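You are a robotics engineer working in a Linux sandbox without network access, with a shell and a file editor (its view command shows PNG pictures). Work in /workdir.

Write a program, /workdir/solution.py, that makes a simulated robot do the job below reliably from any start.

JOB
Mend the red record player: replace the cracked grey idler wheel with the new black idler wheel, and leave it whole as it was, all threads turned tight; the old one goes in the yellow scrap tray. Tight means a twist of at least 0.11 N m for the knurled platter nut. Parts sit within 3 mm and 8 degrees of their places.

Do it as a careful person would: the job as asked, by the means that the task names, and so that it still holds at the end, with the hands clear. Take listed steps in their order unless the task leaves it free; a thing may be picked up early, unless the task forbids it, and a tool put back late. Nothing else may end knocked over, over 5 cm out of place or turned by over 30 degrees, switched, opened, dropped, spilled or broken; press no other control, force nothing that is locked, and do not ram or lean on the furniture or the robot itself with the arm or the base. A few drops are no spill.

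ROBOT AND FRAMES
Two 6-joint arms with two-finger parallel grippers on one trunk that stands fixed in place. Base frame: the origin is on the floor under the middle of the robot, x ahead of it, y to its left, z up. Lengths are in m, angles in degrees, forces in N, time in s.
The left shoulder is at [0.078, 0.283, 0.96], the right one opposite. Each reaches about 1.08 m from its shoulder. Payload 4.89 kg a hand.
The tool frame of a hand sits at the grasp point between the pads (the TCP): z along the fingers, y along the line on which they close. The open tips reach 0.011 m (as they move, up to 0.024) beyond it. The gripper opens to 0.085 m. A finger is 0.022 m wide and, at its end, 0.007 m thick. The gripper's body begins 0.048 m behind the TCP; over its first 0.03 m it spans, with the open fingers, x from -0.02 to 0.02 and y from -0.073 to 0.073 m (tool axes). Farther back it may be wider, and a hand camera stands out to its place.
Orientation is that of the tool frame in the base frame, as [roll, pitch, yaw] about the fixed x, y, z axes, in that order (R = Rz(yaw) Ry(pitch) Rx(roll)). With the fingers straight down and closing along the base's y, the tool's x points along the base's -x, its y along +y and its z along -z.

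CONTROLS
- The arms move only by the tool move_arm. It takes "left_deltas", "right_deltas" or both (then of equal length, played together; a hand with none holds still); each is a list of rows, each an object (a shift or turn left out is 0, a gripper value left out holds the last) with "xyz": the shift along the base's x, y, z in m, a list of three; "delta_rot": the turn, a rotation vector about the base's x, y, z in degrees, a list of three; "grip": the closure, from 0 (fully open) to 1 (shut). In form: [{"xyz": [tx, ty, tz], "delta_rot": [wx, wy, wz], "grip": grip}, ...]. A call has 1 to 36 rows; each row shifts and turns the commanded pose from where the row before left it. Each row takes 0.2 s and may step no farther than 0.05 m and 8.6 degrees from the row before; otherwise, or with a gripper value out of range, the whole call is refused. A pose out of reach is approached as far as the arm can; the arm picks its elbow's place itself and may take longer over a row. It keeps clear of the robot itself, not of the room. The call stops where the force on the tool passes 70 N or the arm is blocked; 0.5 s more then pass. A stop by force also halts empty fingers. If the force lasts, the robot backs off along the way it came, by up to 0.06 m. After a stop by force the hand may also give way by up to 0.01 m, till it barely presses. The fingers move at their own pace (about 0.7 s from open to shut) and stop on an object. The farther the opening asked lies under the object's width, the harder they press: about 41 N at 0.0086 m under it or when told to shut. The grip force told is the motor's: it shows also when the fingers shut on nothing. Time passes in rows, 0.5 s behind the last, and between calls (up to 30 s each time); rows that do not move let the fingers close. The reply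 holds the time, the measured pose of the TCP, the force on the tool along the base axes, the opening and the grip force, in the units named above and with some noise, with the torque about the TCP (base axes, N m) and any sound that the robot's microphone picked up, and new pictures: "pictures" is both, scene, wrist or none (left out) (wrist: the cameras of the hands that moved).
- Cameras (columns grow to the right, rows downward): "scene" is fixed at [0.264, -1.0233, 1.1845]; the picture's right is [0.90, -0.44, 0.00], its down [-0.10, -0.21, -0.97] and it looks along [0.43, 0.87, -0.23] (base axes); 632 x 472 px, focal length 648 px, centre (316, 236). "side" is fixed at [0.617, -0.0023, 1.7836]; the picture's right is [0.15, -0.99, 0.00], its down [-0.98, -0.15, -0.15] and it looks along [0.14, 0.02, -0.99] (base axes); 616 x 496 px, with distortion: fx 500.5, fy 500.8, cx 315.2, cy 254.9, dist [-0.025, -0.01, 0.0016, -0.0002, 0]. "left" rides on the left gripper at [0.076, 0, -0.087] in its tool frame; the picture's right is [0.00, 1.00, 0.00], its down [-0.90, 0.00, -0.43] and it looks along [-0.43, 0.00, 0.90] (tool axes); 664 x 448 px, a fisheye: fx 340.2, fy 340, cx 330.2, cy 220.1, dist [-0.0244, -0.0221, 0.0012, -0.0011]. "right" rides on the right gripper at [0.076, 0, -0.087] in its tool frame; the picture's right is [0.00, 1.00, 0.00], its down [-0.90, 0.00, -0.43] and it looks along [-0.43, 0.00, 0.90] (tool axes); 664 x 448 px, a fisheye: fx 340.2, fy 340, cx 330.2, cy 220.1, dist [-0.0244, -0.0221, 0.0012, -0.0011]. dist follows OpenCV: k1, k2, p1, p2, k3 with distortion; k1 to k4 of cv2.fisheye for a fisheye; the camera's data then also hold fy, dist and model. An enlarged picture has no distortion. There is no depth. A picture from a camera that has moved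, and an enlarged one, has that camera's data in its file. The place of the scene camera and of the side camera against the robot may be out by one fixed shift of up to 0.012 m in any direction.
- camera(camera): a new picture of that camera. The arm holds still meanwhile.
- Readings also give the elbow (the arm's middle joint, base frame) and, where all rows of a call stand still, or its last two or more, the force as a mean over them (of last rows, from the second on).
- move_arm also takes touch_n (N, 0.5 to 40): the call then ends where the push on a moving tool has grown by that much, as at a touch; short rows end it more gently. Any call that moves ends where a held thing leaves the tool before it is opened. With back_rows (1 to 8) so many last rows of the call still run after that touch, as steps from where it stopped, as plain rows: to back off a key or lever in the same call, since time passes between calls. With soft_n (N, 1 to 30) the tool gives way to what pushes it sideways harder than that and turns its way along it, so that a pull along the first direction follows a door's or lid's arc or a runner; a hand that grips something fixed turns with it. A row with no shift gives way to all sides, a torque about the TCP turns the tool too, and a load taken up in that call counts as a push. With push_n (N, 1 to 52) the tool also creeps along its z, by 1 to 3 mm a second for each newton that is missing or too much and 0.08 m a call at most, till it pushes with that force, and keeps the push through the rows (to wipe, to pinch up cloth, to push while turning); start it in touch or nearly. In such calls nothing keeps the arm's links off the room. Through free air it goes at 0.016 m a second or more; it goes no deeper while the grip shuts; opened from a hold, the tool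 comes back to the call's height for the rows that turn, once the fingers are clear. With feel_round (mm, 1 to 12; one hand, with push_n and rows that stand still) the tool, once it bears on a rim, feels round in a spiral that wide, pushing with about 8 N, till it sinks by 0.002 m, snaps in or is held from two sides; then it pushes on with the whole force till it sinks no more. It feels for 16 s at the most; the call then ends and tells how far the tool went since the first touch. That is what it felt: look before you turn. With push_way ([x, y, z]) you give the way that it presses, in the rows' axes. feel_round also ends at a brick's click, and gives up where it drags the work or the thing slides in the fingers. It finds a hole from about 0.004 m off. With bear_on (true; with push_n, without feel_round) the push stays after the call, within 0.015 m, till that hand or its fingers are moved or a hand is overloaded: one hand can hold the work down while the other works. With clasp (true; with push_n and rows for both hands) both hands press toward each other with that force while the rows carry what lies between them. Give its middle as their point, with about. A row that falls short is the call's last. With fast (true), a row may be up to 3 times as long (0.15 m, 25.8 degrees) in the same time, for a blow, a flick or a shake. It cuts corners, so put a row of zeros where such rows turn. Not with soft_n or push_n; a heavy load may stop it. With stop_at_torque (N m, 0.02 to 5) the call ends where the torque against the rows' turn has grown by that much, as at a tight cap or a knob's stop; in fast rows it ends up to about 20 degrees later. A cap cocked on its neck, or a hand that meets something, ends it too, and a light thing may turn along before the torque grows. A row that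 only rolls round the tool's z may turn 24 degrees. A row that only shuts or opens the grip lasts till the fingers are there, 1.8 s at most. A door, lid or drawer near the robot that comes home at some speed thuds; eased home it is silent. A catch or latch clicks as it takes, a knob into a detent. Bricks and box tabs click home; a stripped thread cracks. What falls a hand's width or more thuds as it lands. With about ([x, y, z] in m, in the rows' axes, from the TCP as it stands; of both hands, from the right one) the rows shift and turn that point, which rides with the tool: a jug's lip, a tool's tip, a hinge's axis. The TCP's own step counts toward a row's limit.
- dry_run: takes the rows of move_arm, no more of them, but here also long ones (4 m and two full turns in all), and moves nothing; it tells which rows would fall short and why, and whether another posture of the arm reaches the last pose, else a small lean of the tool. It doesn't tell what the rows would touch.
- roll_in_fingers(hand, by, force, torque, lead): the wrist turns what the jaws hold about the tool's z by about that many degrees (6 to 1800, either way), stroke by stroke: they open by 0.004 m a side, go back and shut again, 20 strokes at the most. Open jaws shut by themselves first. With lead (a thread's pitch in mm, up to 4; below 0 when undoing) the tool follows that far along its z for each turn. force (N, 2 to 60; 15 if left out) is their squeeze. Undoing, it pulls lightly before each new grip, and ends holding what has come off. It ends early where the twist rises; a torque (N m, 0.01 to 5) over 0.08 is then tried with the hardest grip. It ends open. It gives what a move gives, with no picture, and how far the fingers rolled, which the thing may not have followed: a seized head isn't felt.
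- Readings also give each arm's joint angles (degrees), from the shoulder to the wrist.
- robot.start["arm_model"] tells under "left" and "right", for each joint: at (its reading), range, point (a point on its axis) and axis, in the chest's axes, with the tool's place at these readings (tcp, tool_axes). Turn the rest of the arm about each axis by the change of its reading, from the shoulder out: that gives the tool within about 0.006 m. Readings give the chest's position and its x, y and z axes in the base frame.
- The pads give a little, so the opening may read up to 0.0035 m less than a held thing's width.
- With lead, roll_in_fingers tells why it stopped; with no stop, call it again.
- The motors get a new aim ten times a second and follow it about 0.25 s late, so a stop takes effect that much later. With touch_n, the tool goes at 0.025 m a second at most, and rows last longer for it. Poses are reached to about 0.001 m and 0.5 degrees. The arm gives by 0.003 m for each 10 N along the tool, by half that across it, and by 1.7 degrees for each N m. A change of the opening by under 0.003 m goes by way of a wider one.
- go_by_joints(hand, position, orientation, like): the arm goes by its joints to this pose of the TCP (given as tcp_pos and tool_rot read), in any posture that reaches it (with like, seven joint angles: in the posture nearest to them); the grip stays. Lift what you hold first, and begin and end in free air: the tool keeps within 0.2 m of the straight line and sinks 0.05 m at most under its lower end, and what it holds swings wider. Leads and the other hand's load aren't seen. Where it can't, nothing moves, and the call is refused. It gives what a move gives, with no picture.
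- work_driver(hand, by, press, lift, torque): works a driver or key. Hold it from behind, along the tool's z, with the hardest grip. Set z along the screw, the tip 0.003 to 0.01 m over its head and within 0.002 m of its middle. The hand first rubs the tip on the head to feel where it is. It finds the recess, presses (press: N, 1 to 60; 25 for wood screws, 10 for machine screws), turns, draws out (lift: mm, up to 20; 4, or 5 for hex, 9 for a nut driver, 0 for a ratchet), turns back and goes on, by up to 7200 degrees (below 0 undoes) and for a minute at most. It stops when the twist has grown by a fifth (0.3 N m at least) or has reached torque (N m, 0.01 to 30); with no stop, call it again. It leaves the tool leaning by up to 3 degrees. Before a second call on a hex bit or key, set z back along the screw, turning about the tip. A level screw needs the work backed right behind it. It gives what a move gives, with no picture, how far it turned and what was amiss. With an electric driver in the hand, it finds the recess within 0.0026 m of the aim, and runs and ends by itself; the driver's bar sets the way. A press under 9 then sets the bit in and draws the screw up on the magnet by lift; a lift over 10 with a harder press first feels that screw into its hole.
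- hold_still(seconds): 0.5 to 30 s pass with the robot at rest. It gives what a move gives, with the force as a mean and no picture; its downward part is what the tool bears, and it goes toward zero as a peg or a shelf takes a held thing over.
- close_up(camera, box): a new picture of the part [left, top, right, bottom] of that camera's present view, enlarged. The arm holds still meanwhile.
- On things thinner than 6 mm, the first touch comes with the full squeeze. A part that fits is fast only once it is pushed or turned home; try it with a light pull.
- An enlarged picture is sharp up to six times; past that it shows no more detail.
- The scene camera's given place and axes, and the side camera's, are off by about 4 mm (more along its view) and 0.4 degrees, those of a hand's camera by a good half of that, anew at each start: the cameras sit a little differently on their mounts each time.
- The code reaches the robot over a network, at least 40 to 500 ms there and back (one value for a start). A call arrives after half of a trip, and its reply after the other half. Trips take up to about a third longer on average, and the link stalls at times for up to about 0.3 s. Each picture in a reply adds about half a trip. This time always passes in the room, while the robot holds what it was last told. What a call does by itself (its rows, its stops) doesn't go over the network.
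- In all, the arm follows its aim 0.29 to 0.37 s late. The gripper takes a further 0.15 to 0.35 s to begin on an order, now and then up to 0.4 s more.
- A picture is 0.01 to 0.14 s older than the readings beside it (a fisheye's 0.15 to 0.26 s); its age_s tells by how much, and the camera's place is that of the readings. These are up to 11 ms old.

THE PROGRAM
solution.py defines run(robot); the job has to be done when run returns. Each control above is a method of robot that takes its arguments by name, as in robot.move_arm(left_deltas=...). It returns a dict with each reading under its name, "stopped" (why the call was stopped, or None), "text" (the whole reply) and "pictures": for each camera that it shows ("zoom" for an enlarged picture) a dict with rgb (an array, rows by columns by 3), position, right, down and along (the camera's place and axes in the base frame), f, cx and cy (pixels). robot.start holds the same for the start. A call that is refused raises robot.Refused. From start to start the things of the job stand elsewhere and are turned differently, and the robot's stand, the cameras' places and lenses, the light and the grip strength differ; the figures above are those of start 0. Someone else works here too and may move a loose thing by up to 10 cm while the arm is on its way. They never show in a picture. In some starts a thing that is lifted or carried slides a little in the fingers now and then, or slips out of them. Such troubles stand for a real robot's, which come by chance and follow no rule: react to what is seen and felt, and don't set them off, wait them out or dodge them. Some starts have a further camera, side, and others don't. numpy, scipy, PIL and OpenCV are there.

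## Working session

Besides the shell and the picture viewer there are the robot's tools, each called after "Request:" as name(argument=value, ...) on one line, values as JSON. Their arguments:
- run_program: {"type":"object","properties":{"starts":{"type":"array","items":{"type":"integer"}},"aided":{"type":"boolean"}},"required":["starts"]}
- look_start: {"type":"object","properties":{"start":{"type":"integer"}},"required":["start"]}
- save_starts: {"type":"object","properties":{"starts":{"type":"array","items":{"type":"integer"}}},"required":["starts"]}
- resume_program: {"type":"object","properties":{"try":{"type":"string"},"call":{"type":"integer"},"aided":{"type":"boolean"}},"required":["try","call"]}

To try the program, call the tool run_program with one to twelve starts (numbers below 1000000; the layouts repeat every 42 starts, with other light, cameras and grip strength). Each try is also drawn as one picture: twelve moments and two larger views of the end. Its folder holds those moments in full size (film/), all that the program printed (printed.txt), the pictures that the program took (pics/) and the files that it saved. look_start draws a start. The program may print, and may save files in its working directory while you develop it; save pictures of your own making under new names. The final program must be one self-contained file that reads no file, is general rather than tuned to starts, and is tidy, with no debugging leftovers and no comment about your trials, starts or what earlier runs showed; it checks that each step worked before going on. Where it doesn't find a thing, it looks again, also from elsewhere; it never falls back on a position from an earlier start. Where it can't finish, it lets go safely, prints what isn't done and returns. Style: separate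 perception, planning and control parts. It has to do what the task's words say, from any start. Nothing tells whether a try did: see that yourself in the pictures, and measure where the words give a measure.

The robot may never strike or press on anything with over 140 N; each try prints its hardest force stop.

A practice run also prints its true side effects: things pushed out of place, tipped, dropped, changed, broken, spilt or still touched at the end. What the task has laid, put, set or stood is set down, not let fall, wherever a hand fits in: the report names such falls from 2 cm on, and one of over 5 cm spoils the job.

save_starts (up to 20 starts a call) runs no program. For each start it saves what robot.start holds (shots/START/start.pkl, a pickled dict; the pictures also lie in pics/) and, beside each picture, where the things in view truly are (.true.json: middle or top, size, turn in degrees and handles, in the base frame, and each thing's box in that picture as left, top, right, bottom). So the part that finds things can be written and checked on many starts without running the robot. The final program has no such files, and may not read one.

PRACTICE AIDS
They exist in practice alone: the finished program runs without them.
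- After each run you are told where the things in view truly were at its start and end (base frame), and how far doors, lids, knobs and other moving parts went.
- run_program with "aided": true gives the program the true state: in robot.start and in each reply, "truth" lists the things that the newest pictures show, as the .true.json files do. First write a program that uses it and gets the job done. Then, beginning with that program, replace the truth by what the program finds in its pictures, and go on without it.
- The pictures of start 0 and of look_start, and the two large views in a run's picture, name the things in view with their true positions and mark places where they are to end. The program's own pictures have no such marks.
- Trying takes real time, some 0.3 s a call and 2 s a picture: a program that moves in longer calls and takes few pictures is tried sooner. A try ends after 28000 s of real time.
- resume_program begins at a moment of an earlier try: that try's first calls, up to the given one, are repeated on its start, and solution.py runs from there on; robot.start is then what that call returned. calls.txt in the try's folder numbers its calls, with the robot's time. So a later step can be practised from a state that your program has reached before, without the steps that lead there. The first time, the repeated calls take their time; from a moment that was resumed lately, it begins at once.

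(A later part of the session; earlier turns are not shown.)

View /workdir/m.png

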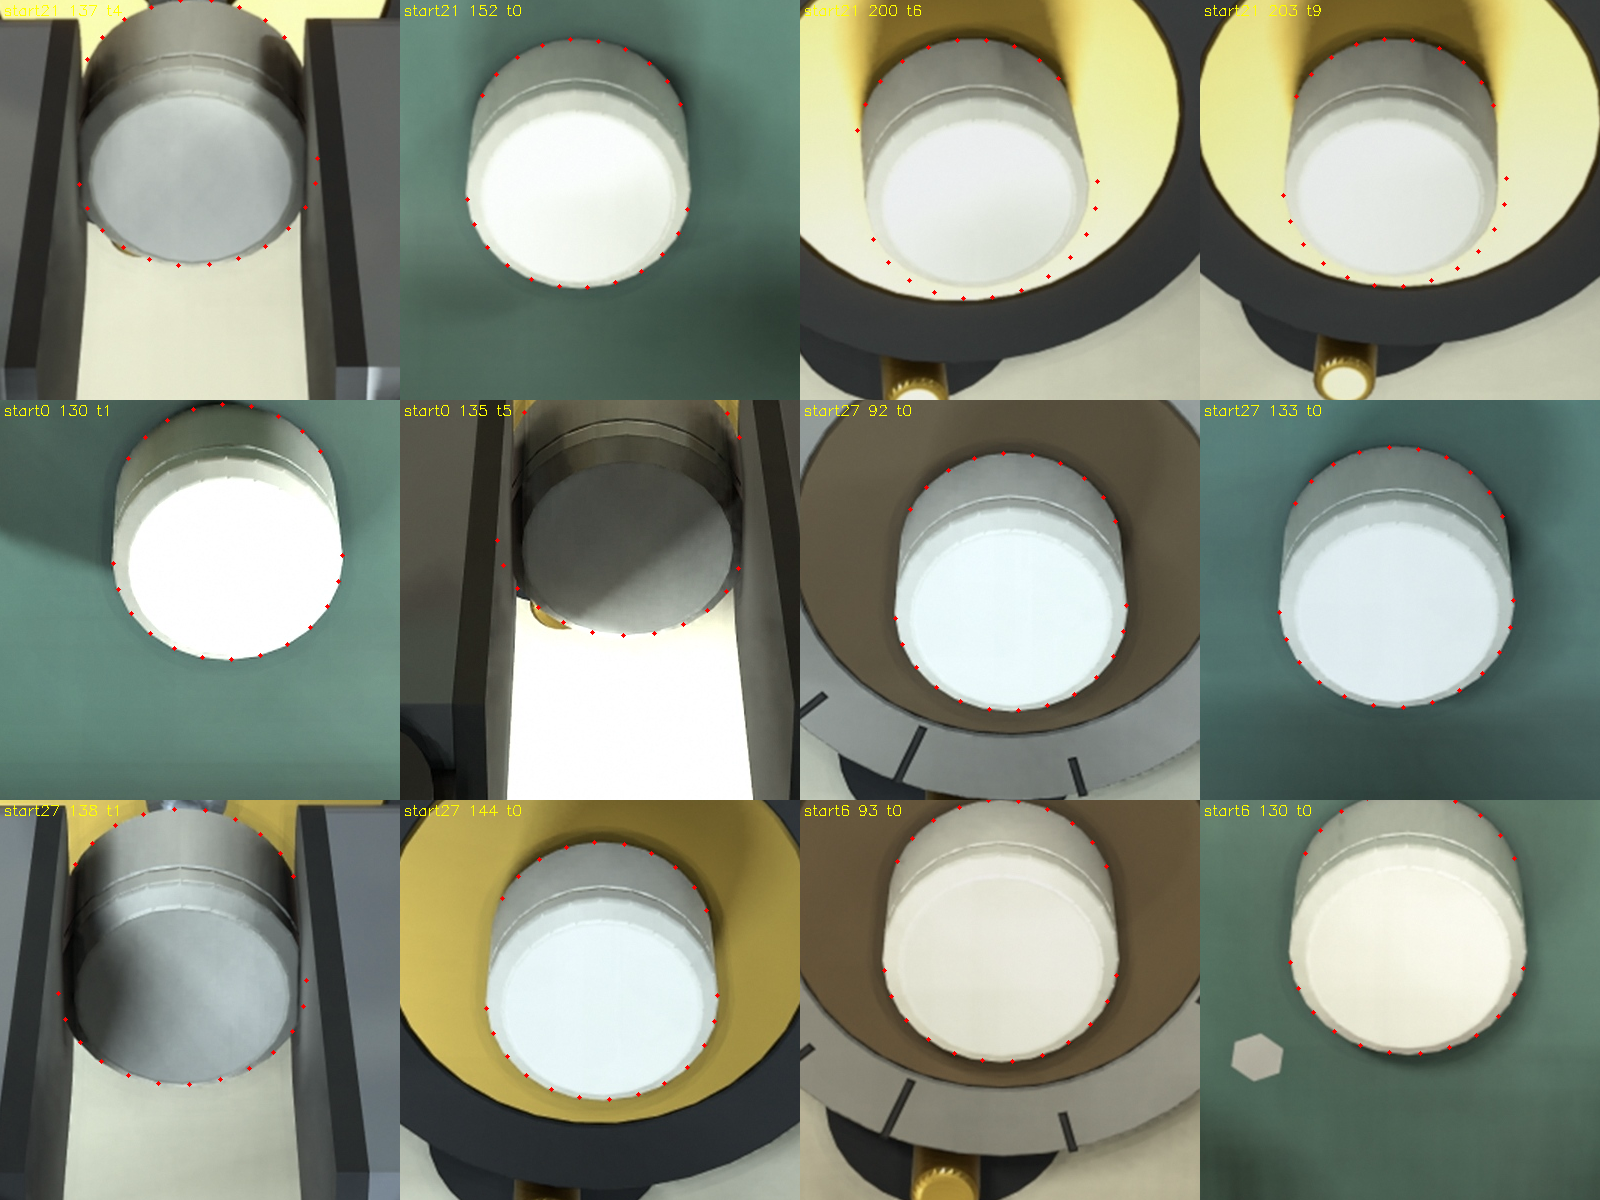

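```bash
cd /workdir && ls && cat build.sh inj.sh && wc -l src/*.py && cat src/10_head.py src/20_things.py
```

```text
__pycache__
build.sh
dev0.py
dev1.py
dev2.py
e.py
hook.py
inj.sh
inject.py
lint.py
m.png
m_scene.png
mont.py
ov.py
pics
rep.sh
runs
shots
show.sh
solution.py
solution_023.py
src
src_bak021
src_bak023
start0
sub.py
t_cap.py
t_cap2.py
t_coarse.py
t_eval.py
t_fine.py
t_looks.py
t_neg.py
t_plan.py
t_radii.py
t_reach.py
t_rec.py
t_show.py
truth.py
xlib.py
#!/bin/bash
cd /workdir; cat src/*.py > solution.py; [ "$1" = final ] || cat hook.py >> solution.py; python -m py_compile solution.py && python lint.py; date
#!/bin/bash
# inj.sh seed p nut platter cap old new
cd /workdir; ./build.sh; echo "SEED=$1; P_DROP=$2; LIMIT={'platter nut':$3,'platter':$4,'idler cap':$5,'grey idler wheel':$6,'black idler wheel':$7}" >> solution.py; cat inject.py >> solution.py; python -m py_compile solution.py
   56 src/10_head.py
  103 src/20_things.py
  315 src/30_perception.py
  294 src/40_planning.py
  137 src/50_control.py
  448 src/60_job.py
 1353 total
"""Replace the idler wheel of the red record player.

The left hand does the repair: nut off, platter off, cap off, worn wheel into the
scrap tray, new wheel on, then cap, platter and nut back. The right hand brings the
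new wheel within its reach. The file has four parts: what is known about the things,
perception, planning and control; the job itself comes last.
"""
from dataclasses import dataclass, field, replace
from itertools import chain, product

import cv2
import numpy as np
from scipy.optimize import least_squares
from scipy.spatial.transform import Rotation

UP = np.array([0.0, 0.0, 1.0])


def unit(v):
    return np.asarray(v, float) / np.linalg.norm(v)


def at_height(point, z):
    return np.array([point[0], point[1], z])


def heading(degrees):
    return np.array([np.cos(np.radians(degrees)), np.sin(np.radians(degrees)), 0.0])


def leaning(direction, degrees):
    """The vertical, tipped back so that fingers set against it point out along the direction."""
    return UP * np.cos(np.radians(degrees)) - heading(direction) * np.sin(np.radians(degrees))


def bearing(v):
    return float(np.degrees(np.arctan2(v[1], v[0])))


def wrap(degrees):
    return (degrees + 180.0) % 360.0 - 180.0


def angle_between(a, b):
    return float(np.degrees(np.arccos(np.clip(unit(a) @ unit(b), -1.0, 1.0))))


def flat_distance(a, b):
    return float(np.hypot(a[0] - b[0], a[1] - b[1]))


def across(axis):
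    """Two unit vectors square to the axis and to each other."""
    u = unit(np.cross([0.0, 1.0, 0.0] if abs(axis[1]) < 0.9 else [1.0, 0.0, 0.0], axis))
    return u, np.cross(axis, u)


# =============================================================================
# The things: sizes in metres, heights above the bench
# =============================================================================

@dataclass(frozen=True)
class Ring:
    """A circular edge of a part. side tells which half of it a camera sees well."""
    radius: float
    depth: float = 0.0
    side: str = 'all'


@dataclass(frozen=True)
class Part:
    name: str
    radius: float
    height: float
    width: float    # between the pads
    bite: float     # how far below its top the fingertips go
    seat: float     # height of its top when it is mounted
    entry: float    # how far above its seat it meets the pin or spindle
    rings: tuple
    weight: float = 0.0


NUT = Part('platter nut', 0.013, 0.013, 0.0255, 0.0100, 0.105, 0.008,
           (Ring(0.01263), Ring(0.0045)))
PLATTER = Part('platter', 0.085, 0.037, 0.0376, 0.0115, 0.091, 0.045,
               (Ring(0.0188), Ring(0.0045)), weight=3.7)
CAP = Part('idler cap', 0.008, 0.010, 0.016, 0.0078, 0.072, 0.007,
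           (Ring(0.00795, 0.00135), Ring(0.0070, 0.0, 'near'), Ring(0.00795, 0.0100, 'near')))
OLD_WHEEL = Part('grey idler wheel', 0.022, 0.009, 0.044, 0.0080, 0.061, 0.017,
                 (Ring(0.0160), Ring(0.0045), Ring(0.0219, 0.0003, 'far')))
NEW_WHEEL = replace(OLD_WHEEL, name='black idler wheel', rings=(Ring(0.01573), *OLD_WHEEL.rings[1:]))

PLATTER_MAT = Ring(0.0825, 0.0137)
THREAD_PITCH = 0.00125
NOMINAL_BENCH_HEIGHT = 0.73
BOARD_HEIGHT = 0.009
TRAY_HALF, TRAY_HEIGHT, TRAY_FLOOR = np.array([0.065, 0.055]), 0.028, 0.004

# The player, in axes along its edges that start at the spindle.
DECK_HEIGHT = 0.046
DECK_CENTRE, DECK_HALF = np.array([0.0325, 0.0]), np.array([0.1285, 0.100])
IDLER_PIN = np.array([0.042, -0.042])
PLAYER_BLOCKS = (  # centre, half sizes, rounding, top
    ((0.032, 0.0), (0.135, 0.108), 0.0, DECK_HEIGHT),   # case
    ((0.126, 0.005), (0.016, 0.082), 0.0, 0.100),       # tone arm
    ((0.098, -0.082), (0.0, 0.0), 0.012, 0.058),        # speed knob
    ((0.047, -0.0165), (0.0, 0.0), 0.003, 0.063),       # motor shaft
    ((0.042, -0.042), (0.0, 0.0), 0.003, 0.068),        # idler pin
    ((0.0, 0.0), (0.0, 0.0), 0.009, 0.056),             # spindle collar
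    ((0.0, 0.0), (0.0, 0.0), 0.004, 0.100),             # spindle
)


@dataclass
class Pose:
    """Where a round part is: the middle of its top face and that face's normal."""
    top: np.ndarray
    axis: np.ndarray = field(default_factory=UP.copy)

    @property
    def tilt(self):
        return angle_between(self.axis, UP)

    def shifted(self, by):
        return Pose(self.top + by, self.axis)


@dataclass
class Frame:
    """A pose of the tool."""
    position: np.ndarray
    rotation: Rotation

    def shifted(self, by):
        return Frame(self.position + by, self.rotation)

    def to_base(self, pose):
        return Pose(self.position + self.rotation.apply(pose.top), self.rotation.apply(pose.axis))

    def to_tool(self, pose):
        back = self.rotation.inv()
        return Pose(back.apply(pose.top - self.position), back.apply(pose.axis))


@dataclass
class Layout:
    """Axes on the bench: those of the player or of the tray."""
    origin: np.ndarray
    yaw: float

    def point(self, local, z=0.0):
        local = np.asarray(local, float)
        flat = local[..., :1] * heading(self.yaw) + local[..., 1:] * heading(self.yaw + 90)
        return at_height(self.origin, z) + flat

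    def local(self, points):
        offset = np.asarray(points)[..., :2] - self.origin[:2]
        return offset @ np.array([heading(self.yaw)[:2], heading(self.yaw + 90)[:2]]).T
```

```bash
cd /workdir && cat src/30_perception.py
```

```text
# =============================================================================
# Perception
# =============================================================================

MIN_SUPPORT = 0.68


class View:
    """A picture with its camera. trim corrects the camera's place and axes, in its own axes."""

    def __init__(self, picture, trim=np.zeros(6)):
        self.picture = picture
        self.rgb = np.ascontiguousarray(picture['rgb'])
        told = Rotation.from_matrix(np.array([picture[k] for k in ('right', 'down', 'along')], float).T)
        self.position = np.array(picture['position'], float) + told.apply(trim[:3])
        self.axes = (told * Rotation.from_rotvec(trim[3:])).as_matrix()
        self.focal = np.array([picture['f'], picture.get('fy', picture['f'])], float)
        self.centre = np.array([picture['cx'], picture['cy']], float)
        self.fisheye = picture['dist'] if picture.get('model') == 'fisheye' else None

    def project_local(self, local):
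        xy, z = local[..., :2], local[..., 2:]
        if self.fisheye is None:
            flat, ahead = xy / np.maximum(z, 1e-6), z > 0
        else:
            r = np.linalg.norm(xy, axis=-1, keepdims=True) + 1e-12
            angle = np.arctan2(r, z)
            flat = xy / r * angle * np.polyval([*self.fisheye[::-1], 1.0], angle ** 2)
            ahead = angle < 0.97
        return np.where(ahead, flat * self.focal + self.centre, -1e4)

    def project(self, points):
        return self.project_local((np.asarray(points, float) - self.position) @ self.axes)

    def shows(self, points):
        pixels = self.project(points)
        return np.all((pixels >= 1) & (pixels <= np.array(self.rgb.shape[1::-1]) - 2), axis=-1)

    def sample(self, points):
        """The colours at a two-dimensional array of points; black outside the picture."""
        pixels = self.project(points).astype(np.float32)
        return cv2.remap(self.rgb.astype(np.float32), pixels[..., 0], pixels[..., 1], cv2.INTER_LINEAR)

    def pixel_size(self, point):
        return float(np.linalg.norm(point - self.position) / self.focal[0])


def plane_grid(centre, axis, half, step):
    u, v = across(axis)
    ticks = np.arange(-round(half / step), round(half / step) + 1) * step
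    return centre + ticks[None, :, None] * u + ticks[:, None, None] * v


def ring_directions(view, pose, ring, count):
    """Outward directions along the stretch of a ring that the camera sees."""
    u, v = across(pose.axis)
    angles = np.linspace(0, 2 * np.pi, count, endpoint=False)[:, None]
    out = np.cos(angles) * u + np.sin(angles) * v
    to_camera = view.position - pose.top
    facing = out @ unit(to_camera - (to_camera @ pose.axis) * pose.axis + 1e-9 * u)
    return out[{'all': facing > -2, 'near': facing > 0.3, 'far': facing < 0.1}[ring.side]]


def ring_map(view, rings, pose, half, step):
    """How well the rings match the picture's edges, for each place around a pose."""
    grid = plane_grid(pose.top, pose.axis, half + max(r.radius for r in rings) + 2 * step, step)
    basis = np.array(across(pose.axis)).T
    blur = max(1.0, 0.7 * view.pixel_size(pose.top) / step)
    total, weight, fields = 0.0, 0.0, {}
    for ring in rings:
        if ring.depth not in fields:
            points = grid - ring.depth * pose.axis
            image = cv2.GaussianBlur(np.sqrt(view.sample(points) + 4.0), (0, 0), blur)
            gx, gy = (cv2.Sobel(image, cv2.CV_32F, *order) / 8 for order in ((1, 0), (0, 1)))
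            inside = cv2.erode(view.shows(points).astype(np.uint8), np.ones((7, 7), np.uint8))
            scale = inside / ((gx * gx + gy * gy).sum(2) + (0.25 / blur) ** 2)
            fields[ring.depth] = ((gx * gx - gy * gy).sum(2) * scale, (2 * gx * gy).sum(2) * scale)
        out = ring_directions(view, pose, ring, 720) @ basis
        size = int(np.ceil(ring.radius / step)) + 1
        cells = tuple(np.round(out[:, ::-1] * ring.radius / step).astype(int).T + size)
        share = np.sqrt(ring.radius)
        for layer, wanted in zip(fields[ring.depth], (out[:, 0] ** 2 - out[:, 1] ** 2, 2 * out[:, 0] * out[:, 1])):
            kernel = np.zeros((2 * size + 1,) * 2, np.float32)
            np.add.at(kernel, cells, wanted * share)
            total = total + cv2.filter2D(layer.astype(np.float32), -1, kernel, borderType=cv2.BORDER_CONSTANT)
        weight += share * len(out)
    keep = round(half / step)
    window = (slice(len(grid) // 2 - keep, len(grid) // 2 + keep + 1),) * 2
    return total[window] / weight, grid[window]


def ring_peaks(view, rings, pose, half, step, count=1, allowed=None):
    """The best matches around a pose, as (score, pose); allowed tells which points may be taken."""
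    score, grid = ring_map(view, rings, pose, half, step)
    if allowed:
        score[~allowed(grid)] = -1
    peaks = []
    for _ in range(count):
        cell = np.unravel_index(np.argmax(score), score.shape)
        peaks.append((float(score[cell]), Pose(grid[cell], pose.axis)))
        score[np.linalg.norm(grid - grid[cell], axis=-1) < rings[0].radius] = -1
    return peaks


def ring_edges(view, pose, ring, span):
    """The edge next to a ring, all round: rays in the camera's axes, offsets and contrasts."""
    out = ring_directions(view, pose, ring, 96)
    offsets = np.linspace(-span, span, 41)
    points = pose.top - ring.depth * pose.axis + out[:, None] * (ring.radius + offsets)[None, :, None]
    spacing = offsets[1] - offsets[0]
    blur = max(0.00012, view.pixel_size(pose.top))
    image = cv2.GaussianBlur(view.sample(points) ** 0.8, (0, 1), blur / spacing, borderType=cv2.BORDER_REPLICATE)
    slope = np.linalg.norm(np.gradient(image, axis=1), axis=2) * blur / spacing
    crest = slope >= cv2.dilate(slope, np.ones((1, 3), np.uint8))
    best = np.argmax(crest * slope / (slope + 0.7) * np.exp(-0.7 * (offsets / span) ** 2), axis=1)
    rows = np.arange(len(out))
    edge = points[rows, best]
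    shown = view.shows(edge)
    rays = (edge - view.position) @ view.axes
    return rays[shown], offsets[best][shown], slope[rows, best][shown]


def ring_support(view, rings, pose):
    """The share of the rings along which an edge is seen where the pose puts it."""
    slack = max(0.0003, 1.2 * view.pixel_size(pose.top))
    found = expected = 0.0
    for ring in rings:
        _, offsets, contrast = ring_edges(view, pose, ring, 4 * slack)
        found += np.sqrt(ring.radius) * np.sum((np.abs(offsets) <= slack) & (contrast > 0.8))
        expected += np.sqrt(ring.radius) * len(ring_directions(view, pose, ring, 96))
    return found / expected


def edge_misfits(view, pose, ring, rays, span):
    """Softened distances of edge points from a ring, scaled so that a ring counts as one reading."""
    centre = pose.top - ring.depth * pose.axis
    rays = rays @ view.axes.T
    hits = view.position + rays * ((centre - view.position) @ pose.axis / (rays @ pose.axis))[:, None]
    soft = max(span / 4, view.pixel_size(centre))
    misses = (np.linalg.norm(hits - centre, axis=1) - ring.radius) / soft
    return np.sign(misses) * np.sqrt(np.log1p(misses ** 2)) * soft / max(0.0003, 2 * view.pixel_size(centre))


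def fit_pose(pictures, trim, rings, start, rise=0.0, tilt=0.0, calibrate=False):
    """Fit a part's pose to its edges in the pictures; gives the pose, its support and the trim.

    rise (m) and tilt (degrees) are how far the start may be off along and against its
    axis. With calibrate, the camera's trim is fitted as well.
    """
    u, v = across(start.axis)
    spread = np.array([0.005, 0.005, rise, *[np.radians(tilt)] * 2, *[0.0025] * 3, *[0.004] * 3])
    spread[5:] *= calibrate
    free = spread > 0

    def unpack(x):
        p = np.zeros(len(spread))
        p[free] = x * spread[free]
        pose = Pose(start.top + p[0] * u + p[1] * v + p[2] * start.axis, unit(start.axis + p[3] * u + p[4] * v))
        return pose, trim + p[5:]

    x = np.zeros(free.sum())
    fixed_views = [View(picture, trim) for picture in pictures]

    def views_with(new_trim):
        return [View(picture, new_trim) for picture in pictures] if calibrate else fixed_views

    for span in (0.002, 0.0012, 0.0008, 0.0008):
        pose, new_trim = unpack(x)
        edges = []
        for index, view in enumerate(views_with(new_trim)):
            for ring in rings:
                rays, _, contrast = ring_edges(view, pose, ring, max(span, 2.5 * view.pixel_size(pose.top)))
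                edges.append((index, ring, rays[contrast > 0.8]))

        def misfits(y):
            pose, new_trim = unpack(y)
            views = views_with(new_trim)
            return np.concatenate([y, *(edge_misfits(views[i], pose, ring, rays, span) for i, ring, rays in edges)])

        x = least_squares(misfits, x, diff_step=1e-4, max_nfev=25).x
    pose, new_trim = unpack(x)
    return pose, min(ring_support(view, rings, pose) for view in views_with(new_trim)), new_trim


def calibrate_camera(pictures, trim, part, start, rise, tilt):
    """Fit a part's pose and the camera's trim to pictures taken with the hand turned several ways."""
    sighted = [ring_peaks(View(picture, trim), part.rings, start, 0.012, 0.0004)[0][1] for picture in pictures]
    rays = [View(picture, trim).axes.T @ (pose.top - View(picture, trim).position)
            for picture, pose in zip(pictures, sighted)]

    def misses(x):
        top = start.top + [x[0], x[1], 0.0]
        views = [View(picture, trim + np.append(x[2:], np.zeros(3))) for picture in pictures]
        return np.concatenate([0.1 * x[2:], *(np.cross(unit(view.axes @ ray), top - view.position)
                                             for view, ray in zip(views, rays))])

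    x = least_squares(misses, np.zeros(5), x_scale=0.001).x
    return fit_pose(pictures, trim + np.append(x[2:], np.zeros(3)), part.rings,
                    start.shifted([x[0], x[1], 0.0]), rise, tilt, calibrate=True)


def band_colour(view, pose, inner, outer, depth=0.0):
    out = ring_directions(view, pose, Ring(outer), 48)
    points = pose.top - depth * pose.axis + out[:, None] * np.linspace(inner, outer, 4)[None, :, None]
    return np.median(view.sample(points).reshape(-1, 3), axis=0) + 1.0


def has_colours_of(part, view, pose):
    if part is PLATTER:
        mat = band_colour(view, pose, 0.024, 0.030, PLATTER_MAT.depth)
        return mat[1] < 1.12 * mat[0] and mat.max() < 1.6 * mat.min()
    if part is CAP:
        face = band_colour(view, pose, 0.001, 0.006)
        return face.max() < 1.4 * face.min()
    face = band_colour(view, pose, 0.006, 0.011)
    brass = face[2] < 0.7 * face[0] or face[0] > 200
    if part is NUT:
        return brass
    tyre = band_colour(view, pose, 0.0172, 0.0205)
    if part is NEW_WHEEL:
        return brass and tyre[:2].sum() < 0.75 * face[:2].sum()
    return tyre[1:].sum() > 0.95 * face[1:].sum() and face[2] < 0.95 * face[0] and tyre[1] < 1.15 * tyre[0]


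def follow_part(picture, trim, part, expected, half, rise, tilt):
    """The pose of a part that is near where it is expected in an enlarged picture, or None."""
    _, start = ring_peaks(View(picture, trim), part.rings, expected, half, 0.0003)[0]
    pose, support, _ = fit_pose([picture], trim, part.rings, start, rise, tilt)
    return pose if support > MIN_SUPPORT else None


def best_fit(picture, trim, part, guesses):
    """The best fitting pose of a part, starting from guesses that may be tilted wrongly, or None."""
    view = View(picture, trim)
    starts = [ring_peaks(view, part.rings, guess, 0.010, 0.0005)[0][1] for guess in guesses]
    pose, support, _ = max((fit_pose([picture], trim, part.rings, start, 0.004, 8.0) for start in starts),
                           key=lambda fit: fit[1] - 0.002 * angle_between(fit[0].axis, guesses[0].axis))
    return pose if support > MIN_SUPPORT else None


def recognise_part(picture, trim, part, guess):
    """The pose of a part, flat or tilted, if the enlarged picture shows that part and no other; else None."""
    tilted = [Pose(guess.top, leaning(direction, 18)) for direction in range(0, 360, 60)]
    pose = best_fit(picture, trim, part, [guess, *tilted])
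    return pose if pose and has_colours_of(part, View(picture, trim), pose) else None


def find_held_part(picture, trim, part, expected, closing):
    """The pose of a part between the pads, where it can slide, and turn about the closing line; or None."""
    turns = [Rotation.from_rotvec(tilt * closing, degrees=True) for tilt in (0, -12, 12, -24, 24)]
    pose = best_fit(picture, trim, part, [Pose(expected.top, turn.apply(expected.axis)) for turn in turns])
    return Pose(pose.top, expected.axis) if pose and angle_between(pose.axis, expected.axis) < 3 else pose


def spot_candidates(view, part, heights, allowed):
    """Places in a wide picture where a part may lie with its top at one of these heights, best first."""
    rings = (PLATTER_MAT, part.rings[0]) if part is PLATTER else part.rings
    found = []
    for z in heights:
        ahead = view.position + view.axes[:, 2] * (z - view.position[2]) / view.axes[2, 2]
        half = min(0.32, 1.1 * (view.position[2] - z))
        step = 0.0015 if part is PLATTER else 0.001
        found += [(score, pose) for score, pose in ring_peaks(view, rings, Pose(ahead), half, step, 12, allowed)
                  if score > 0.2 and has_colours_of(part, view, pose)]
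    kept = []
    for _, pose in sorted(found, key=lambda peak: -peak[0]):
        if all(np.linalg.norm(view.project(pose.top) - view.project(other.top)) > 8 for other in kept):
            kept.append(pose)
    return kept


def find_player_yaw(view, spindle, level):
    """The turn at which the pale deck's outline, set against its dark case, fits best."""
    along = np.linspace(-0.95, 0.95, 40)
    outline = np.concatenate([np.stack([along, np.full(40, s)], 1)[:, ::order] for s in (-1, 1) for order in (1, -1)])
    outward = np.where(np.abs(outline) == 1, outline, 0.0)
    edge = DECK_CENTRE + outline * DECK_HALF
    yaws = np.arange(-180.0, 180.0)
    inner, outer = (view.sample(np.array([Layout(spindle, yaw).point(edge + gap * outward, level + DECK_HEIGHT)
                                          for yaw in yaws])) + 10.0 for gap in (-0.005, 0.004))
    pale = inner[..., 1] < 1.15 * inner[..., 0]
    score = (np.clip(np.log(inner[..., 1] / outer[..., 1]), 0.0, 0.6) * pale).mean(1)
    return float(yaws[np.argmax(score)])


def find_tray(view, level):
    """The tray's middle and turn, from its yellow outline, or None."""
    step, z = 0.002, level + TRAY_HEIGHT / 2
    grid = plane_grid(at_height(view.position + [0.1, 0.0, 0.0], z), UP, 0.4, step)
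    red, green, blue = np.moveaxis(view.sample(grid) + 1.0, -1, 0)
    yellow = ((np.minimum(red, green) - blue) / np.maximum(red, green) > 0.42) & (green > 0.62 * red)
    yellow = cv2.morphologyEx(yellow.astype(np.uint8), cv2.MORPH_CLOSE, np.ones((3, 3), np.uint8))
    for contour in sorted(cv2.findContours(yellow, cv2.RETR_EXTERNAL, cv2.CHAIN_APPROX_SIMPLE)[0],
                          key=lambda c: -cv2.contourArea(cv2.convexHull(c)))[:3]:
        corners = cv2.boxPoints(cv2.minAreaRect(contour)) * step @ np.array(across(UP)) + grid[0, 0]
        centre = corners.mean(0)
        parallax = (centre - view.position) / (view.position[2] - z) * TRAY_HEIGHT * [1, 1, 0]
        sides = [corners[1] - corners[0], corners[2] - corners[1]]
        sizes = [np.linalg.norm(side) - abs(parallax @ unit(side + 1e-9)) for side in sides]
        if np.all(np.abs(np.sort(sizes)[::-1] - 2 * TRAY_HALF) < 0.014):
            return Layout(centre, bearing(sides[int(np.argmax(sizes))]))
    return None


def bare_bench(view, points):
    """Which points of a grid on the bench are seen to be its bare green mat."""
    red, green, _ = np.moveaxis(cv2.blur(view.rgb, (3, 3)).astype(np.float32) + 3.0, -1, 0)
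    greenness = np.log(green / red)[green > 30]
    if np.sum(greenness > 0.1) < 500:
        return np.zeros(points.shape[:2], bool)
    limit = np.median(greenness[greenness > 0.1]) * 0.45
    red, green, _ = np.moveaxis(view.sample(points) + 3.0, -1, 0)
    return (np.log(green / red) > limit) & (green > 30)
```

```bash
cd /workdir && cat src/40_planning.py src/50_control.py
```

```text
# =============================================================================
# Planning
# =============================================================================

ARM_BASE = {'left': np.array([0.06, 0.42, 0.96]), 'right': np.array([0.06, -0.42, 0.96])}
ARM_OFFSET = {'left': 0.134, 'right': -0.134}
ARM_STRETCH, WRIST_LINK, WRIST_TO_TCP, WRIST_ROLL = 0.8126, 0.100, 0.242, 165.0
FULL_OPENING, FINGER_HALF_WIDTH, FINGER_ROOM = 0.085, 0.011, 0.014
FINGERS_DOWN = Rotation.from_euler('xyz', [180, 0, 180], degrees=True)
CAMERA_PLACE = np.array([0.076, 0.0, -0.087])
CLEAR_SIGHT = unit([-0.2, 0.0, 1.0])
HOVER = 0.035
GRID_STEP = 0.004


def swing(axis):
    """The shortest turn that takes the vertical to this axis."""
    return Rotation.from_rotvec(np.cross(UP, axis) / np.sinc(angle_between(UP, axis) / 180))


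def tool_rotation(yaw, axis=UP):
    """Fingers pointing against the axis; at a yaw of 0 they close along the base's y."""
    return swing(axis) * Rotation.from_euler('z', yaw, degrees=True) * FINGERS_DOWN


def yaw_and_axis(rotation):
    axis = -rotation.apply(UP)
    return bearing((swing(axis).inv() * rotation).apply([-1.0, 0.0, 0.0])), axis


def frames_between(start, goal, shares):
    """Poses on the way between two; the yaw never passes the back, where the wrist has its stop."""
    (yaw0, axis0), (yaw1, axis1) = yaw_and_axis(start.rotation), yaw_and_axis(goal.rotation)
    return [Frame(start.position + share * (goal.position - start.position),
                  tool_rotation(yaw0 + share * (yaw1 - yaw0), unit(axis0 + share * (axis1 - axis0))))
            for share in shares]


def backed_off(frame, distance=HOVER):
    return frame.shifted(-distance * frame.rotation.apply(UP))


def outward(side, point):
    return bearing(point - ARM_BASE[side])


def reaches(side, frame, spare=0.0):
    yaw, axis = yaw_and_axis(frame.rotation)
    wrist = frame.position + WRIST_TO_TCP * axis - ARM_BASE[side]
    radial = np.sqrt(max(wrist[:2] @ wrist[:2] - ARM_OFFSET[side] ** 2, 0.01))
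    plane = bearing(wrist) + np.degrees(np.arctan2(ARM_OFFSET[side], radial))
    link = unit(np.cross(heading(plane + 90), axis))
    stretch = np.linalg.norm(radial * heading(plane) + wrist[2] * UP - WRIST_LINK * link)
    return stretch <= ARM_STRETCH - spare and abs(yaw - plane) <= WRIST_ROLL


def tip_reach(gap):
    """How far the fingertips stand beyond the TCP at an opening."""
    return float(np.sqrt(0.0575 ** 2 - (gap / 2 - 0.0055) ** 2)) - 0.033


def fingertip_points(gap):
    return np.array([(x * FINGER_HALF_WIDTH, side * (gap / 2 + y), tip_reach(gap))
                     for x in (-1, -0.5, 0, 0.5, 1) for y in (0.0, 0.007) for side in (-1, 1)])


def hand_points(gap):
    """The low corners of fingers, knuckles, palm and camera, in the tool's axes."""
    sections = ((0.014, gap / 2 + 0.020, tip_reach(gap) - 0.036), (0.020, gap / 2 + 0.031, -0.048))
    upper = [(i * x, side * y, z) for x, y, z in sections for i in (-1, 0, 1) for side in (-1, 1)]
    camera = [(0.092, y, -0.079) for y in (-0.018, 0.0, 0.018)]
    return np.vstack([fingertip_points(gap), upper, camera])


def underside_points(part, pose):
    u, v = across(pose.axis)
    ticks = np.linspace(-1, 1, 9)
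    return np.array([pose.top - part.height * pose.axis + part.radius * (a * u + b * v)
                     for a in ticks for b in ticks if np.hypot(a, b) < 1.05])


def top_above_support(part, axis):
    """How high the middle of a part's top is over the surface that its lowest edge rests on."""
    return part.height * axis[2] + part.radius * np.hypot(axis[0], axis[1])


def planned_hold(part, lean=0.0):
    """A part's pose in the tool's axes when it is taken with the fingers leaning so far."""
    turn = Rotation.from_euler('y', lean, degrees=True)
    inset = np.interp(lean, (0, 20), (FINGER_HALF_WIDTH, 0.005))
    low_corner = np.array([FINGER_HALF_WIDTH, 0.0, tip_reach(part.width)])
    return Pose(low_corner - turn.apply([inset, 0.0, part.bite]), turn.apply(-UP))


def frame_for(hold, pose, yaw):
    """The pose of the tool that brings a held part to a pose."""
    rotation = tool_rotation(yaw, pose.axis) * swing(-hold.axis).inv()
    return Frame(pose.top - rotation.apply(hold.top), rotation)


class Bench:
    """What is known about the bench and the things on it."""

    def __init__(self):
        self.level = NOMINAL_BENCH_HEIGHT
        self.grid = plane_grid(np.array([0.85, 0.1, self.level]), UP, 0.7, GRID_STEP)
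        self.bare = np.zeros(self.grid.shape[:2], bool)
        self.player = self.pin = self.tray = None
        self.places = {}
        self.last_seen = {}
        self.false_alarms = []

    @property
    def work_yaw(self):
        """The hand's yaw at which the fingers pass between the idler wheel and its neighbours."""
        return self.player.yaw % 180 - 90

    def seat(self, part):
        pin = self.player.point(IDLER_PIN) if self.pin is None else self.pin
        return Pose(at_height(self.player.origin if part in (NUT, PLATTER) else pin, self.level + part.seat))

    def is_on_seat(self, part, pose):
        seat = self.seat(part)
        return flat_distance(pose.top, seat.top) < 0.005 and pose.top[2] > seat.top[2] - 0.004

    def is_in_tray(self, point):
        return bool(np.all(np.abs(self.tray.local(point)) < TRAY_HALF))

    def forget(self, part, where):
        self.places.pop(part, None)
        self.last_seen[part] = where

    def cells(self, points):
        index = np.clip(np.round((points - self.grid[0, 0]) / GRID_STEP).astype(int), 0, len(self.grid) - 1)
        return index[..., 1], index[..., 0]

    def is_bare(self, points):
        return self.bare[self.cells(points)]

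    def may_hold_part(self, points):
        """Which points lie over the bench, within an arm's reach, and have not misled before."""
        solid = cv2.morphologyEx(self.bare.astype(np.uint8), cv2.MORPH_OPEN, np.ones((5, 5), np.uint8))
        outline = np.zeros_like(solid)
        if solid.any():
            cv2.fillConvexPoly(outline, cv2.convexHull(cv2.findNonZero(solid)), 1)

        def distance(point):
            return np.linalg.norm(self.grid[..., :2] - point[:2], axis=-1)

        allowed = (outline > 0) & (np.minimum(*map(distance, ARM_BASE.values())) < 1.07)
        for point in self.false_alarms:
            allowed &= distance(point) > 0.012
        return allowed[self.cells(points)]

    def rule_out(self, point, radius):
        self.bare &= np.linalg.norm(self.grid[..., :2] - point[:2], axis=-1) > radius

    def surface(self, points, margin=0.0, without=None):
        """The height of the highest known thing within the margin of each point."""
        def within(offsets, half, rounding):
            return np.linalg.norm(np.maximum(np.abs(offsets) - half, 0.0), axis=-1) <= rounding + margin

        shapes = []
        if self.player:
            local = self.player.local(points)
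            shapes += [(within(local - centre, half, rounding), self.level + top)
                       for centre, half, rounding, top in PLAYER_BLOCKS]
        if self.tray:
            local = self.tray.local(points)
            walls = np.any(np.abs(local) > TRAY_HALF - TRAY_FLOOR - margin, axis=-1)
            shapes.append((within(local, TRAY_HALF, 0.0), self.level + np.where(walls, TRAY_HEIGHT, TRAY_FLOOR)))
        for part, pose in self.places.items():
            if part is not without:
                offsets = points[..., :2] - pose.top[:2]
                shoulder = PLATTER_MAT.depth if part is PLATTER else 0.0
                shapes += [(within(offsets, 0.0, part.width / 2), pose.top[2]),
                           (within(offsets, 0.0, part.radius), pose.top[2] - shoulder)]
        return np.max([np.full(points.shape[:-1], self.level), *(inside * top for inside, top in shapes)], axis=0)

    def clearance(self, frame, tool_points, margin, without=None):
        points = frame.position + frame.rotation.apply(tool_points)
        return float(np.min(points[:, 2] - self.surface(points, margin, without)))

    def free_spots(self, radius, near):
        """Places with bare bench for this radius around, nearest first."""
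        free = self.bare & (self.surface(self.grid) <= self.level)
        room = cv2.distanceTransform(free.astype(np.uint8), cv2.DIST_L2, 5) * GRID_STEP
        spots = self.grid[::3, ::3][room[::3, ::3] >= radius]
        return spots[np.argsort(np.linalg.norm(spots[:, :2] - near[:2], axis=1))]

    def resting(self, part, seen, camera):
        """A seen pose, moved along the line of sight onto the surface that it lies on."""
        pose = seen if seen.tilt > 5 else Pose(seen.top)
        lift = top_above_support(part, pose.axis)
        supports = [self.level, self.level + BOARD_HEIGHT, self.seat(part).top[2] - lift,
                    *self.surface(underside_points(part, pose), without=part)]
        z = min(supports, key=lambda support: abs(support + lift - pose.top[2])) + lift
        if abs(z - pose.top[2]) > 0.005:
            return pose
        return Pose(camera + (pose.top - camera) * (z - camera[2]) / (pose.top[2] - camera[2]), pose.axis)


def plan_route(bench, start, goal, tool_points):
    """Waypoints that lead up, over and down, no higher than the things on the way ask for."""
    frames = frames_between(start, goal, np.linspace(0, 1, 40))
    floor = bench.level + BOARD_HEIGHT
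    height = 0.010 + max(max(frame.position[2] - bench.clearance(frame, tool_points, 0.015),
                             floor - frame.rotation.apply(tool_points)[:, 2].min()) for frame in frames)
    rise, fall = (height - frame.position[2] for frame in (start, goal))
    return [*([start.shifted(rise * UP)] if rise > 0.002 else []),
            *([goal.shifted(fall * UP)] if fall > 0.002 else []), goal]


def plan_view(side, target, distance):
    """A pose of the tool from which its camera sees the target clear of the fingers, or None."""
    yaw = outward(side, target)
    for farther, lean in product((0.0, 0.04, 0.08, 0.12), range(0, 45, 5)):
        rotation = tool_rotation(yaw, leaning(yaw, lean))
        frame = Frame(target - rotation.apply(CAMERA_PLACE + (distance + farther) * CLEAR_SIGHT), rotation)
        if reaches(side, frame, 0.01):
            return frame
    return None


def plan_grasp(bench, side, part, pose, leans, best_yaw):
    """The most upright pose of the tool that takes a part without meeting anything else, or None."""
    gap = part.width + FINGER_ROOM
    points = np.vstack([hand_points(gap), hand_points(part.width)])
    on_bench = pose.tilt < 5 and pose.top[2] < bench.level + part.height + 0.004
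    options = []
    for lean in leans:
        for turn in range(-120, 121, 10):
            frame = frame_for(planned_hold(part, lean), pose, best_yaw + turn)
            if not (reaches(side, frame) and reaches(side, backed_off(frame))):
                continue
            overlap = max(0.0, -bench.clearance(frame, points, 0.003, without=part))
            tips = frame.position + frame.rotation.apply(fingertip_points(gap))
            clutter = 1 - bench.is_bare(tips).mean() if on_bench else 0.0
            slant = angle_between(yaw_and_axis(frame.rotation)[1], UP)
            if overlap < 0.004 and slant < 50:
                options.append((0.5 * slant + 0.5 * lean + 0.1 * abs(turn) + 10000 * overlap + 120 * clutter, frame))
    return min(options, key=lambda option: option[0])[1] if options else None


def plan_parking(bench, side, part, hold, near):
    """A pose of the tool that stands a held part on free bench where the left hand can take it, or None."""
    points = hand_points(part.width + FINGER_ROOM)
    spare = 0.02 if side == 'left' else 0.005

    def standing(side, hold, spot):
        yaw = bench.work_yaw if side == 'left' else outward(side, spot)
        frame = frame_for(hold, Pose(at_height(spot, bench.level + part.height)), yaw)
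        frame = frame.shifted(max(0.0, bench.level - frame.to_base(Pose(points)).top[:, 2].min()) * UP)
        works = (reaches(side, frame, spare) and reaches(side, frame.shifted(0.08 * UP), spare)
                 and bench.clearance(frame, points, 0.010) > -0.001)
        return frame if works else None

    for spot in bench.free_spots(max(part.radius, 0.022) + 0.022, near):
        frame = standing('left', planned_hold(part), spot) and standing(side, hold, spot)
        if frame:
            return frame
    return None


def plan_fetch(bench, part, pose):
    """A grasp for the right hand with which it can also set the part down for the left one, or None."""
    leans = [0, 10, 20, 30, 38]
    while leans and plan_parking(bench, 'right', part, planned_hold(part, leans[0]), pose.top) is None:
        leans.pop(0)
    return plan_grasp(bench, 'right', part, pose, leans, outward('right', pose.top))


def plan_scrapping(bench, side, part, hold):
    """A pose of the tool that lays a held part on the tray's floor, as flat and central as it can, or None."""
    points = hand_points(part.width + FINGER_ROOM)
    out = outward(side, bench.tray.origin)
    options = [(slant, (x, y), turn) for slant in range(0, 31, 6) for turn in range(-60, 61, 15)
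               for x in (-0.022, -0.011, 0.0, 0.011, 0.022) for y in (-0.014, 0.0, 0.014)]
    for slant, offset, turn in sorted(options, key=lambda o: o[0] + 600 * np.hypot(*o[1]) + 0.03 * abs(o[2])):
        axis = leaning(out, slant)
        top = bench.tray.point(offset, bench.level + TRAY_FLOOR + top_above_support(part, axis))
        frame = frame_for(hold, Pose(top, axis), out + turn)
        if (reaches(side, frame, 0.003) and reaches(side, frame.shifted(0.08 * UP), 0.003)
                and bench.clearance(frame, points, 0.007) > -0.003):
            return frame
    return None


def plan_search(bench, near):
    """Points on the bench to look at, beginning where a thing was last seen."""
    points = [np.array([x, y, bench.level]) for x in (0.72, 0.95) for y in np.arange(-0.4, 0.7, 0.2)]
    return [at_height(near, bench.level), *sorted(points, key=lambda point: flat_distance(point, near))]


# =============================================================================
# Control
# =============================================================================

MAX_ROWS = 36
STILL = {}


class Trouble(Exception):
    """A step did not work out; another attempt may."""


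class Dropped(Trouble):
    """A part has left the fingers."""


def row(shift=(0.0, 0.0, 0.0), turn=(0.0, 0.0, 0.0)):
    return {'xyz': [float(v) for v in shift], 'delta_rot': [float(v) for v in turn]}


def grip_row(gap):
    return {'grip': float(np.clip(1 - gap / FULL_OPENING, 0.0, 1.0))}


def roll_rows(degrees, step):
    count = int(np.ceil(abs(degrees) / step))
    return [{'delta_rot': [0.0, 0.0, degrees / count]}] * count


def leg_rows(start, goal, step):
    """Rows from one pose to another that speed up and slow down gently."""
    (yaw0, axis0), (yaw1, axis1) = yaw_and_axis(start.rotation), yaw_and_axis(goal.rotation)
    turn = 1.1 * abs(yaw1 - yaw0) + angle_between(axis0, axis1)
    count = int(max(np.linalg.norm(goal.position - start.position) / step, turn / 8.2)) + 1
    speeds = np.array([0.25, 0.65, *[1.0] * (count - 1), 0.65, 0.25] if count > 1 else [0.5, 0.5])
    frames = [start, *frames_between(start, goal, np.cumsum(speeds) / speeds.sum())]
    return [row(b.position - a.position, (b.rotation * a.rotation.inv()).as_rotvec(degrees=True))
            for a, b in zip(frames, frames[1:])]


class Arm:
    """One arm with its hand and camera. hold is the pose of the held part in the tool's axes."""

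    def __init__(self, robot, side):
        self.robot, self.side, self.reading = robot, side, robot.start
        self.aim = self.first_frame = self.frame
        self.first_view = View(robot.start['pictures'][side])
        self.trim = np.zeros(6)
        self.part = self.hold = None
        self.sounds = []

    def read(self, name):
        return self.reading[f'{self.side}_{name}']

    @property
    def frame(self):
        return Frame(np.array(self.read('tcp_pos')), Rotation.from_euler('xyz', self.read('tool_rot'), degrees=True))

    @property
    def gap(self):
        return self.read('finger_gap')

    @property
    def held_pose(self):
        return self.frame.to_base(self.hold)

    def heard(self, sound):
        return any(sound in line for line in self.sounds)

    def send(self, rows, **options):
        """Run rows and keep track of the commanded pose; tells whether the call was stopped."""
        self.reading = self.robot.move_arm(**{f'{self.side}_deltas': rows}, **options)
        self.sounds += [line for line in self.reading['text'].splitlines() if line.startswith('heard')]
        position, rotation = self.aim.position, self.aim.rotation
        for step in rows:
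            position = position + step.get('xyz', 0.0)
            rotation = Rotation.from_rotvec(step.get('delta_rot', np.zeros(3)), degrees=True) * rotation
        miss, twist = self.frame.position - position, (self.frame.rotation * rotation.inv()).as_rotvec()
        share = 0.3 if np.linalg.norm(miss) < 0.004 and np.linalg.norm(twist) < 0.03 else 1.0
        if self.reading['stopped'] and 'touch_n' in options:
            way = unit(rows[0]['xyz'])
            miss, twist, share = (miss @ way) * way, 0.0 * twist, 1.0
        elif self.reading['stopped'] or 'push_n' in options:
            share = 1.0
        self.aim = Frame(position + share * miss, Rotation.from_rotvec(share * twist) * rotation)
        if self.part and self.gap < self.part.width - 0.006:
            raise Dropped(f'the {self.part.name} slipped out of the fingers')
        return bool(self.reading['stopped'])

    def move(self, *waypoints, gap=None, pause=0):
        """Go through poses in free air; with a gap the fingers are set on the way."""
        step = 0.035 if self.part else 0.048
        rows = [r for start, goal in zip((self.aim, *waypoints), waypoints) for r in leg_rows(start, goal, step)]
        rows += [STILL] * pause
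        if gap is not None and abs(gap - self.gap) > 0.003:
            rows[0] = {**rows[0], **grip_row(gap)}
        for first in range(0, len(rows), MAX_ROWS):
            if self.send(rows[first:first + MAX_ROWS]):
                raise Trouble(f'the {self.side} arm was stopped on its way')
        if np.linalg.norm(self.frame.position - waypoints[-1].position) > 0.004:
            self.send(leg_rows(self.aim, waypoints[-1], step) + [STILL] * pause)
        if np.linalg.norm(self.frame.position - waypoints[-1].position) > 0.008:
            raise Trouble(f'the {self.side} arm fell short of its goal')

    def touch(self, shift, force, step=0.0015):
        """Move slowly until the push has grown by the force; tells whether it has."""
        count = int(np.clip(np.ceil(np.linalg.norm(shift) / step), 1, MAX_ROWS))
        return self.send([row(shift / count)] * count, touch_n=force)

    def grasp(self, part, pose):
        """Shut the fingers on a part that lies between them at this pose."""
        self.send([grip_row(0.0), STILL])
        if abs(self.gap - part.width) > 0.003:
            self.send([grip_row(max(self.gap, part.width) + FINGER_ROOM)])
            raise Trouble(f'the fingers did not shut on the {part.name}')
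        hold = self.frame.to_tool(pose)
        self.sounds.clear()
        self.part, self.hold = part, Pose(hold.top * [1, 0, 1], unit(hold.axis * [1, 0, 1]))

    def release(self):
        gap = self.gap + FINGER_ROOM
        self.part = self.hold = None
        self.send([grip_row(gap)])

    def picture(self):
        return self.robot.camera(camera=self.side)['pictures'][self.side]

    def close_up(self, point, radius):
        """An enlarged picture of what lies within the radius of a point."""
        point = self.first_frame.to_base(self.frame.to_tool(Pose(point))).top
        size = np.array(self.first_view.rgb.shape[1::-1])
        half = min(max(radius / self.first_view.pixel_size(point), 30.0), size[1] / 2 - 1)
        centre = np.clip(self.first_view.project(point), half, size - 1 - half)
        box = [int(v) for v in (*(centre - half), *(centre + half))]
        return self.robot.close_up(camera=self.side, box=box)['pictures']['zoom']
```

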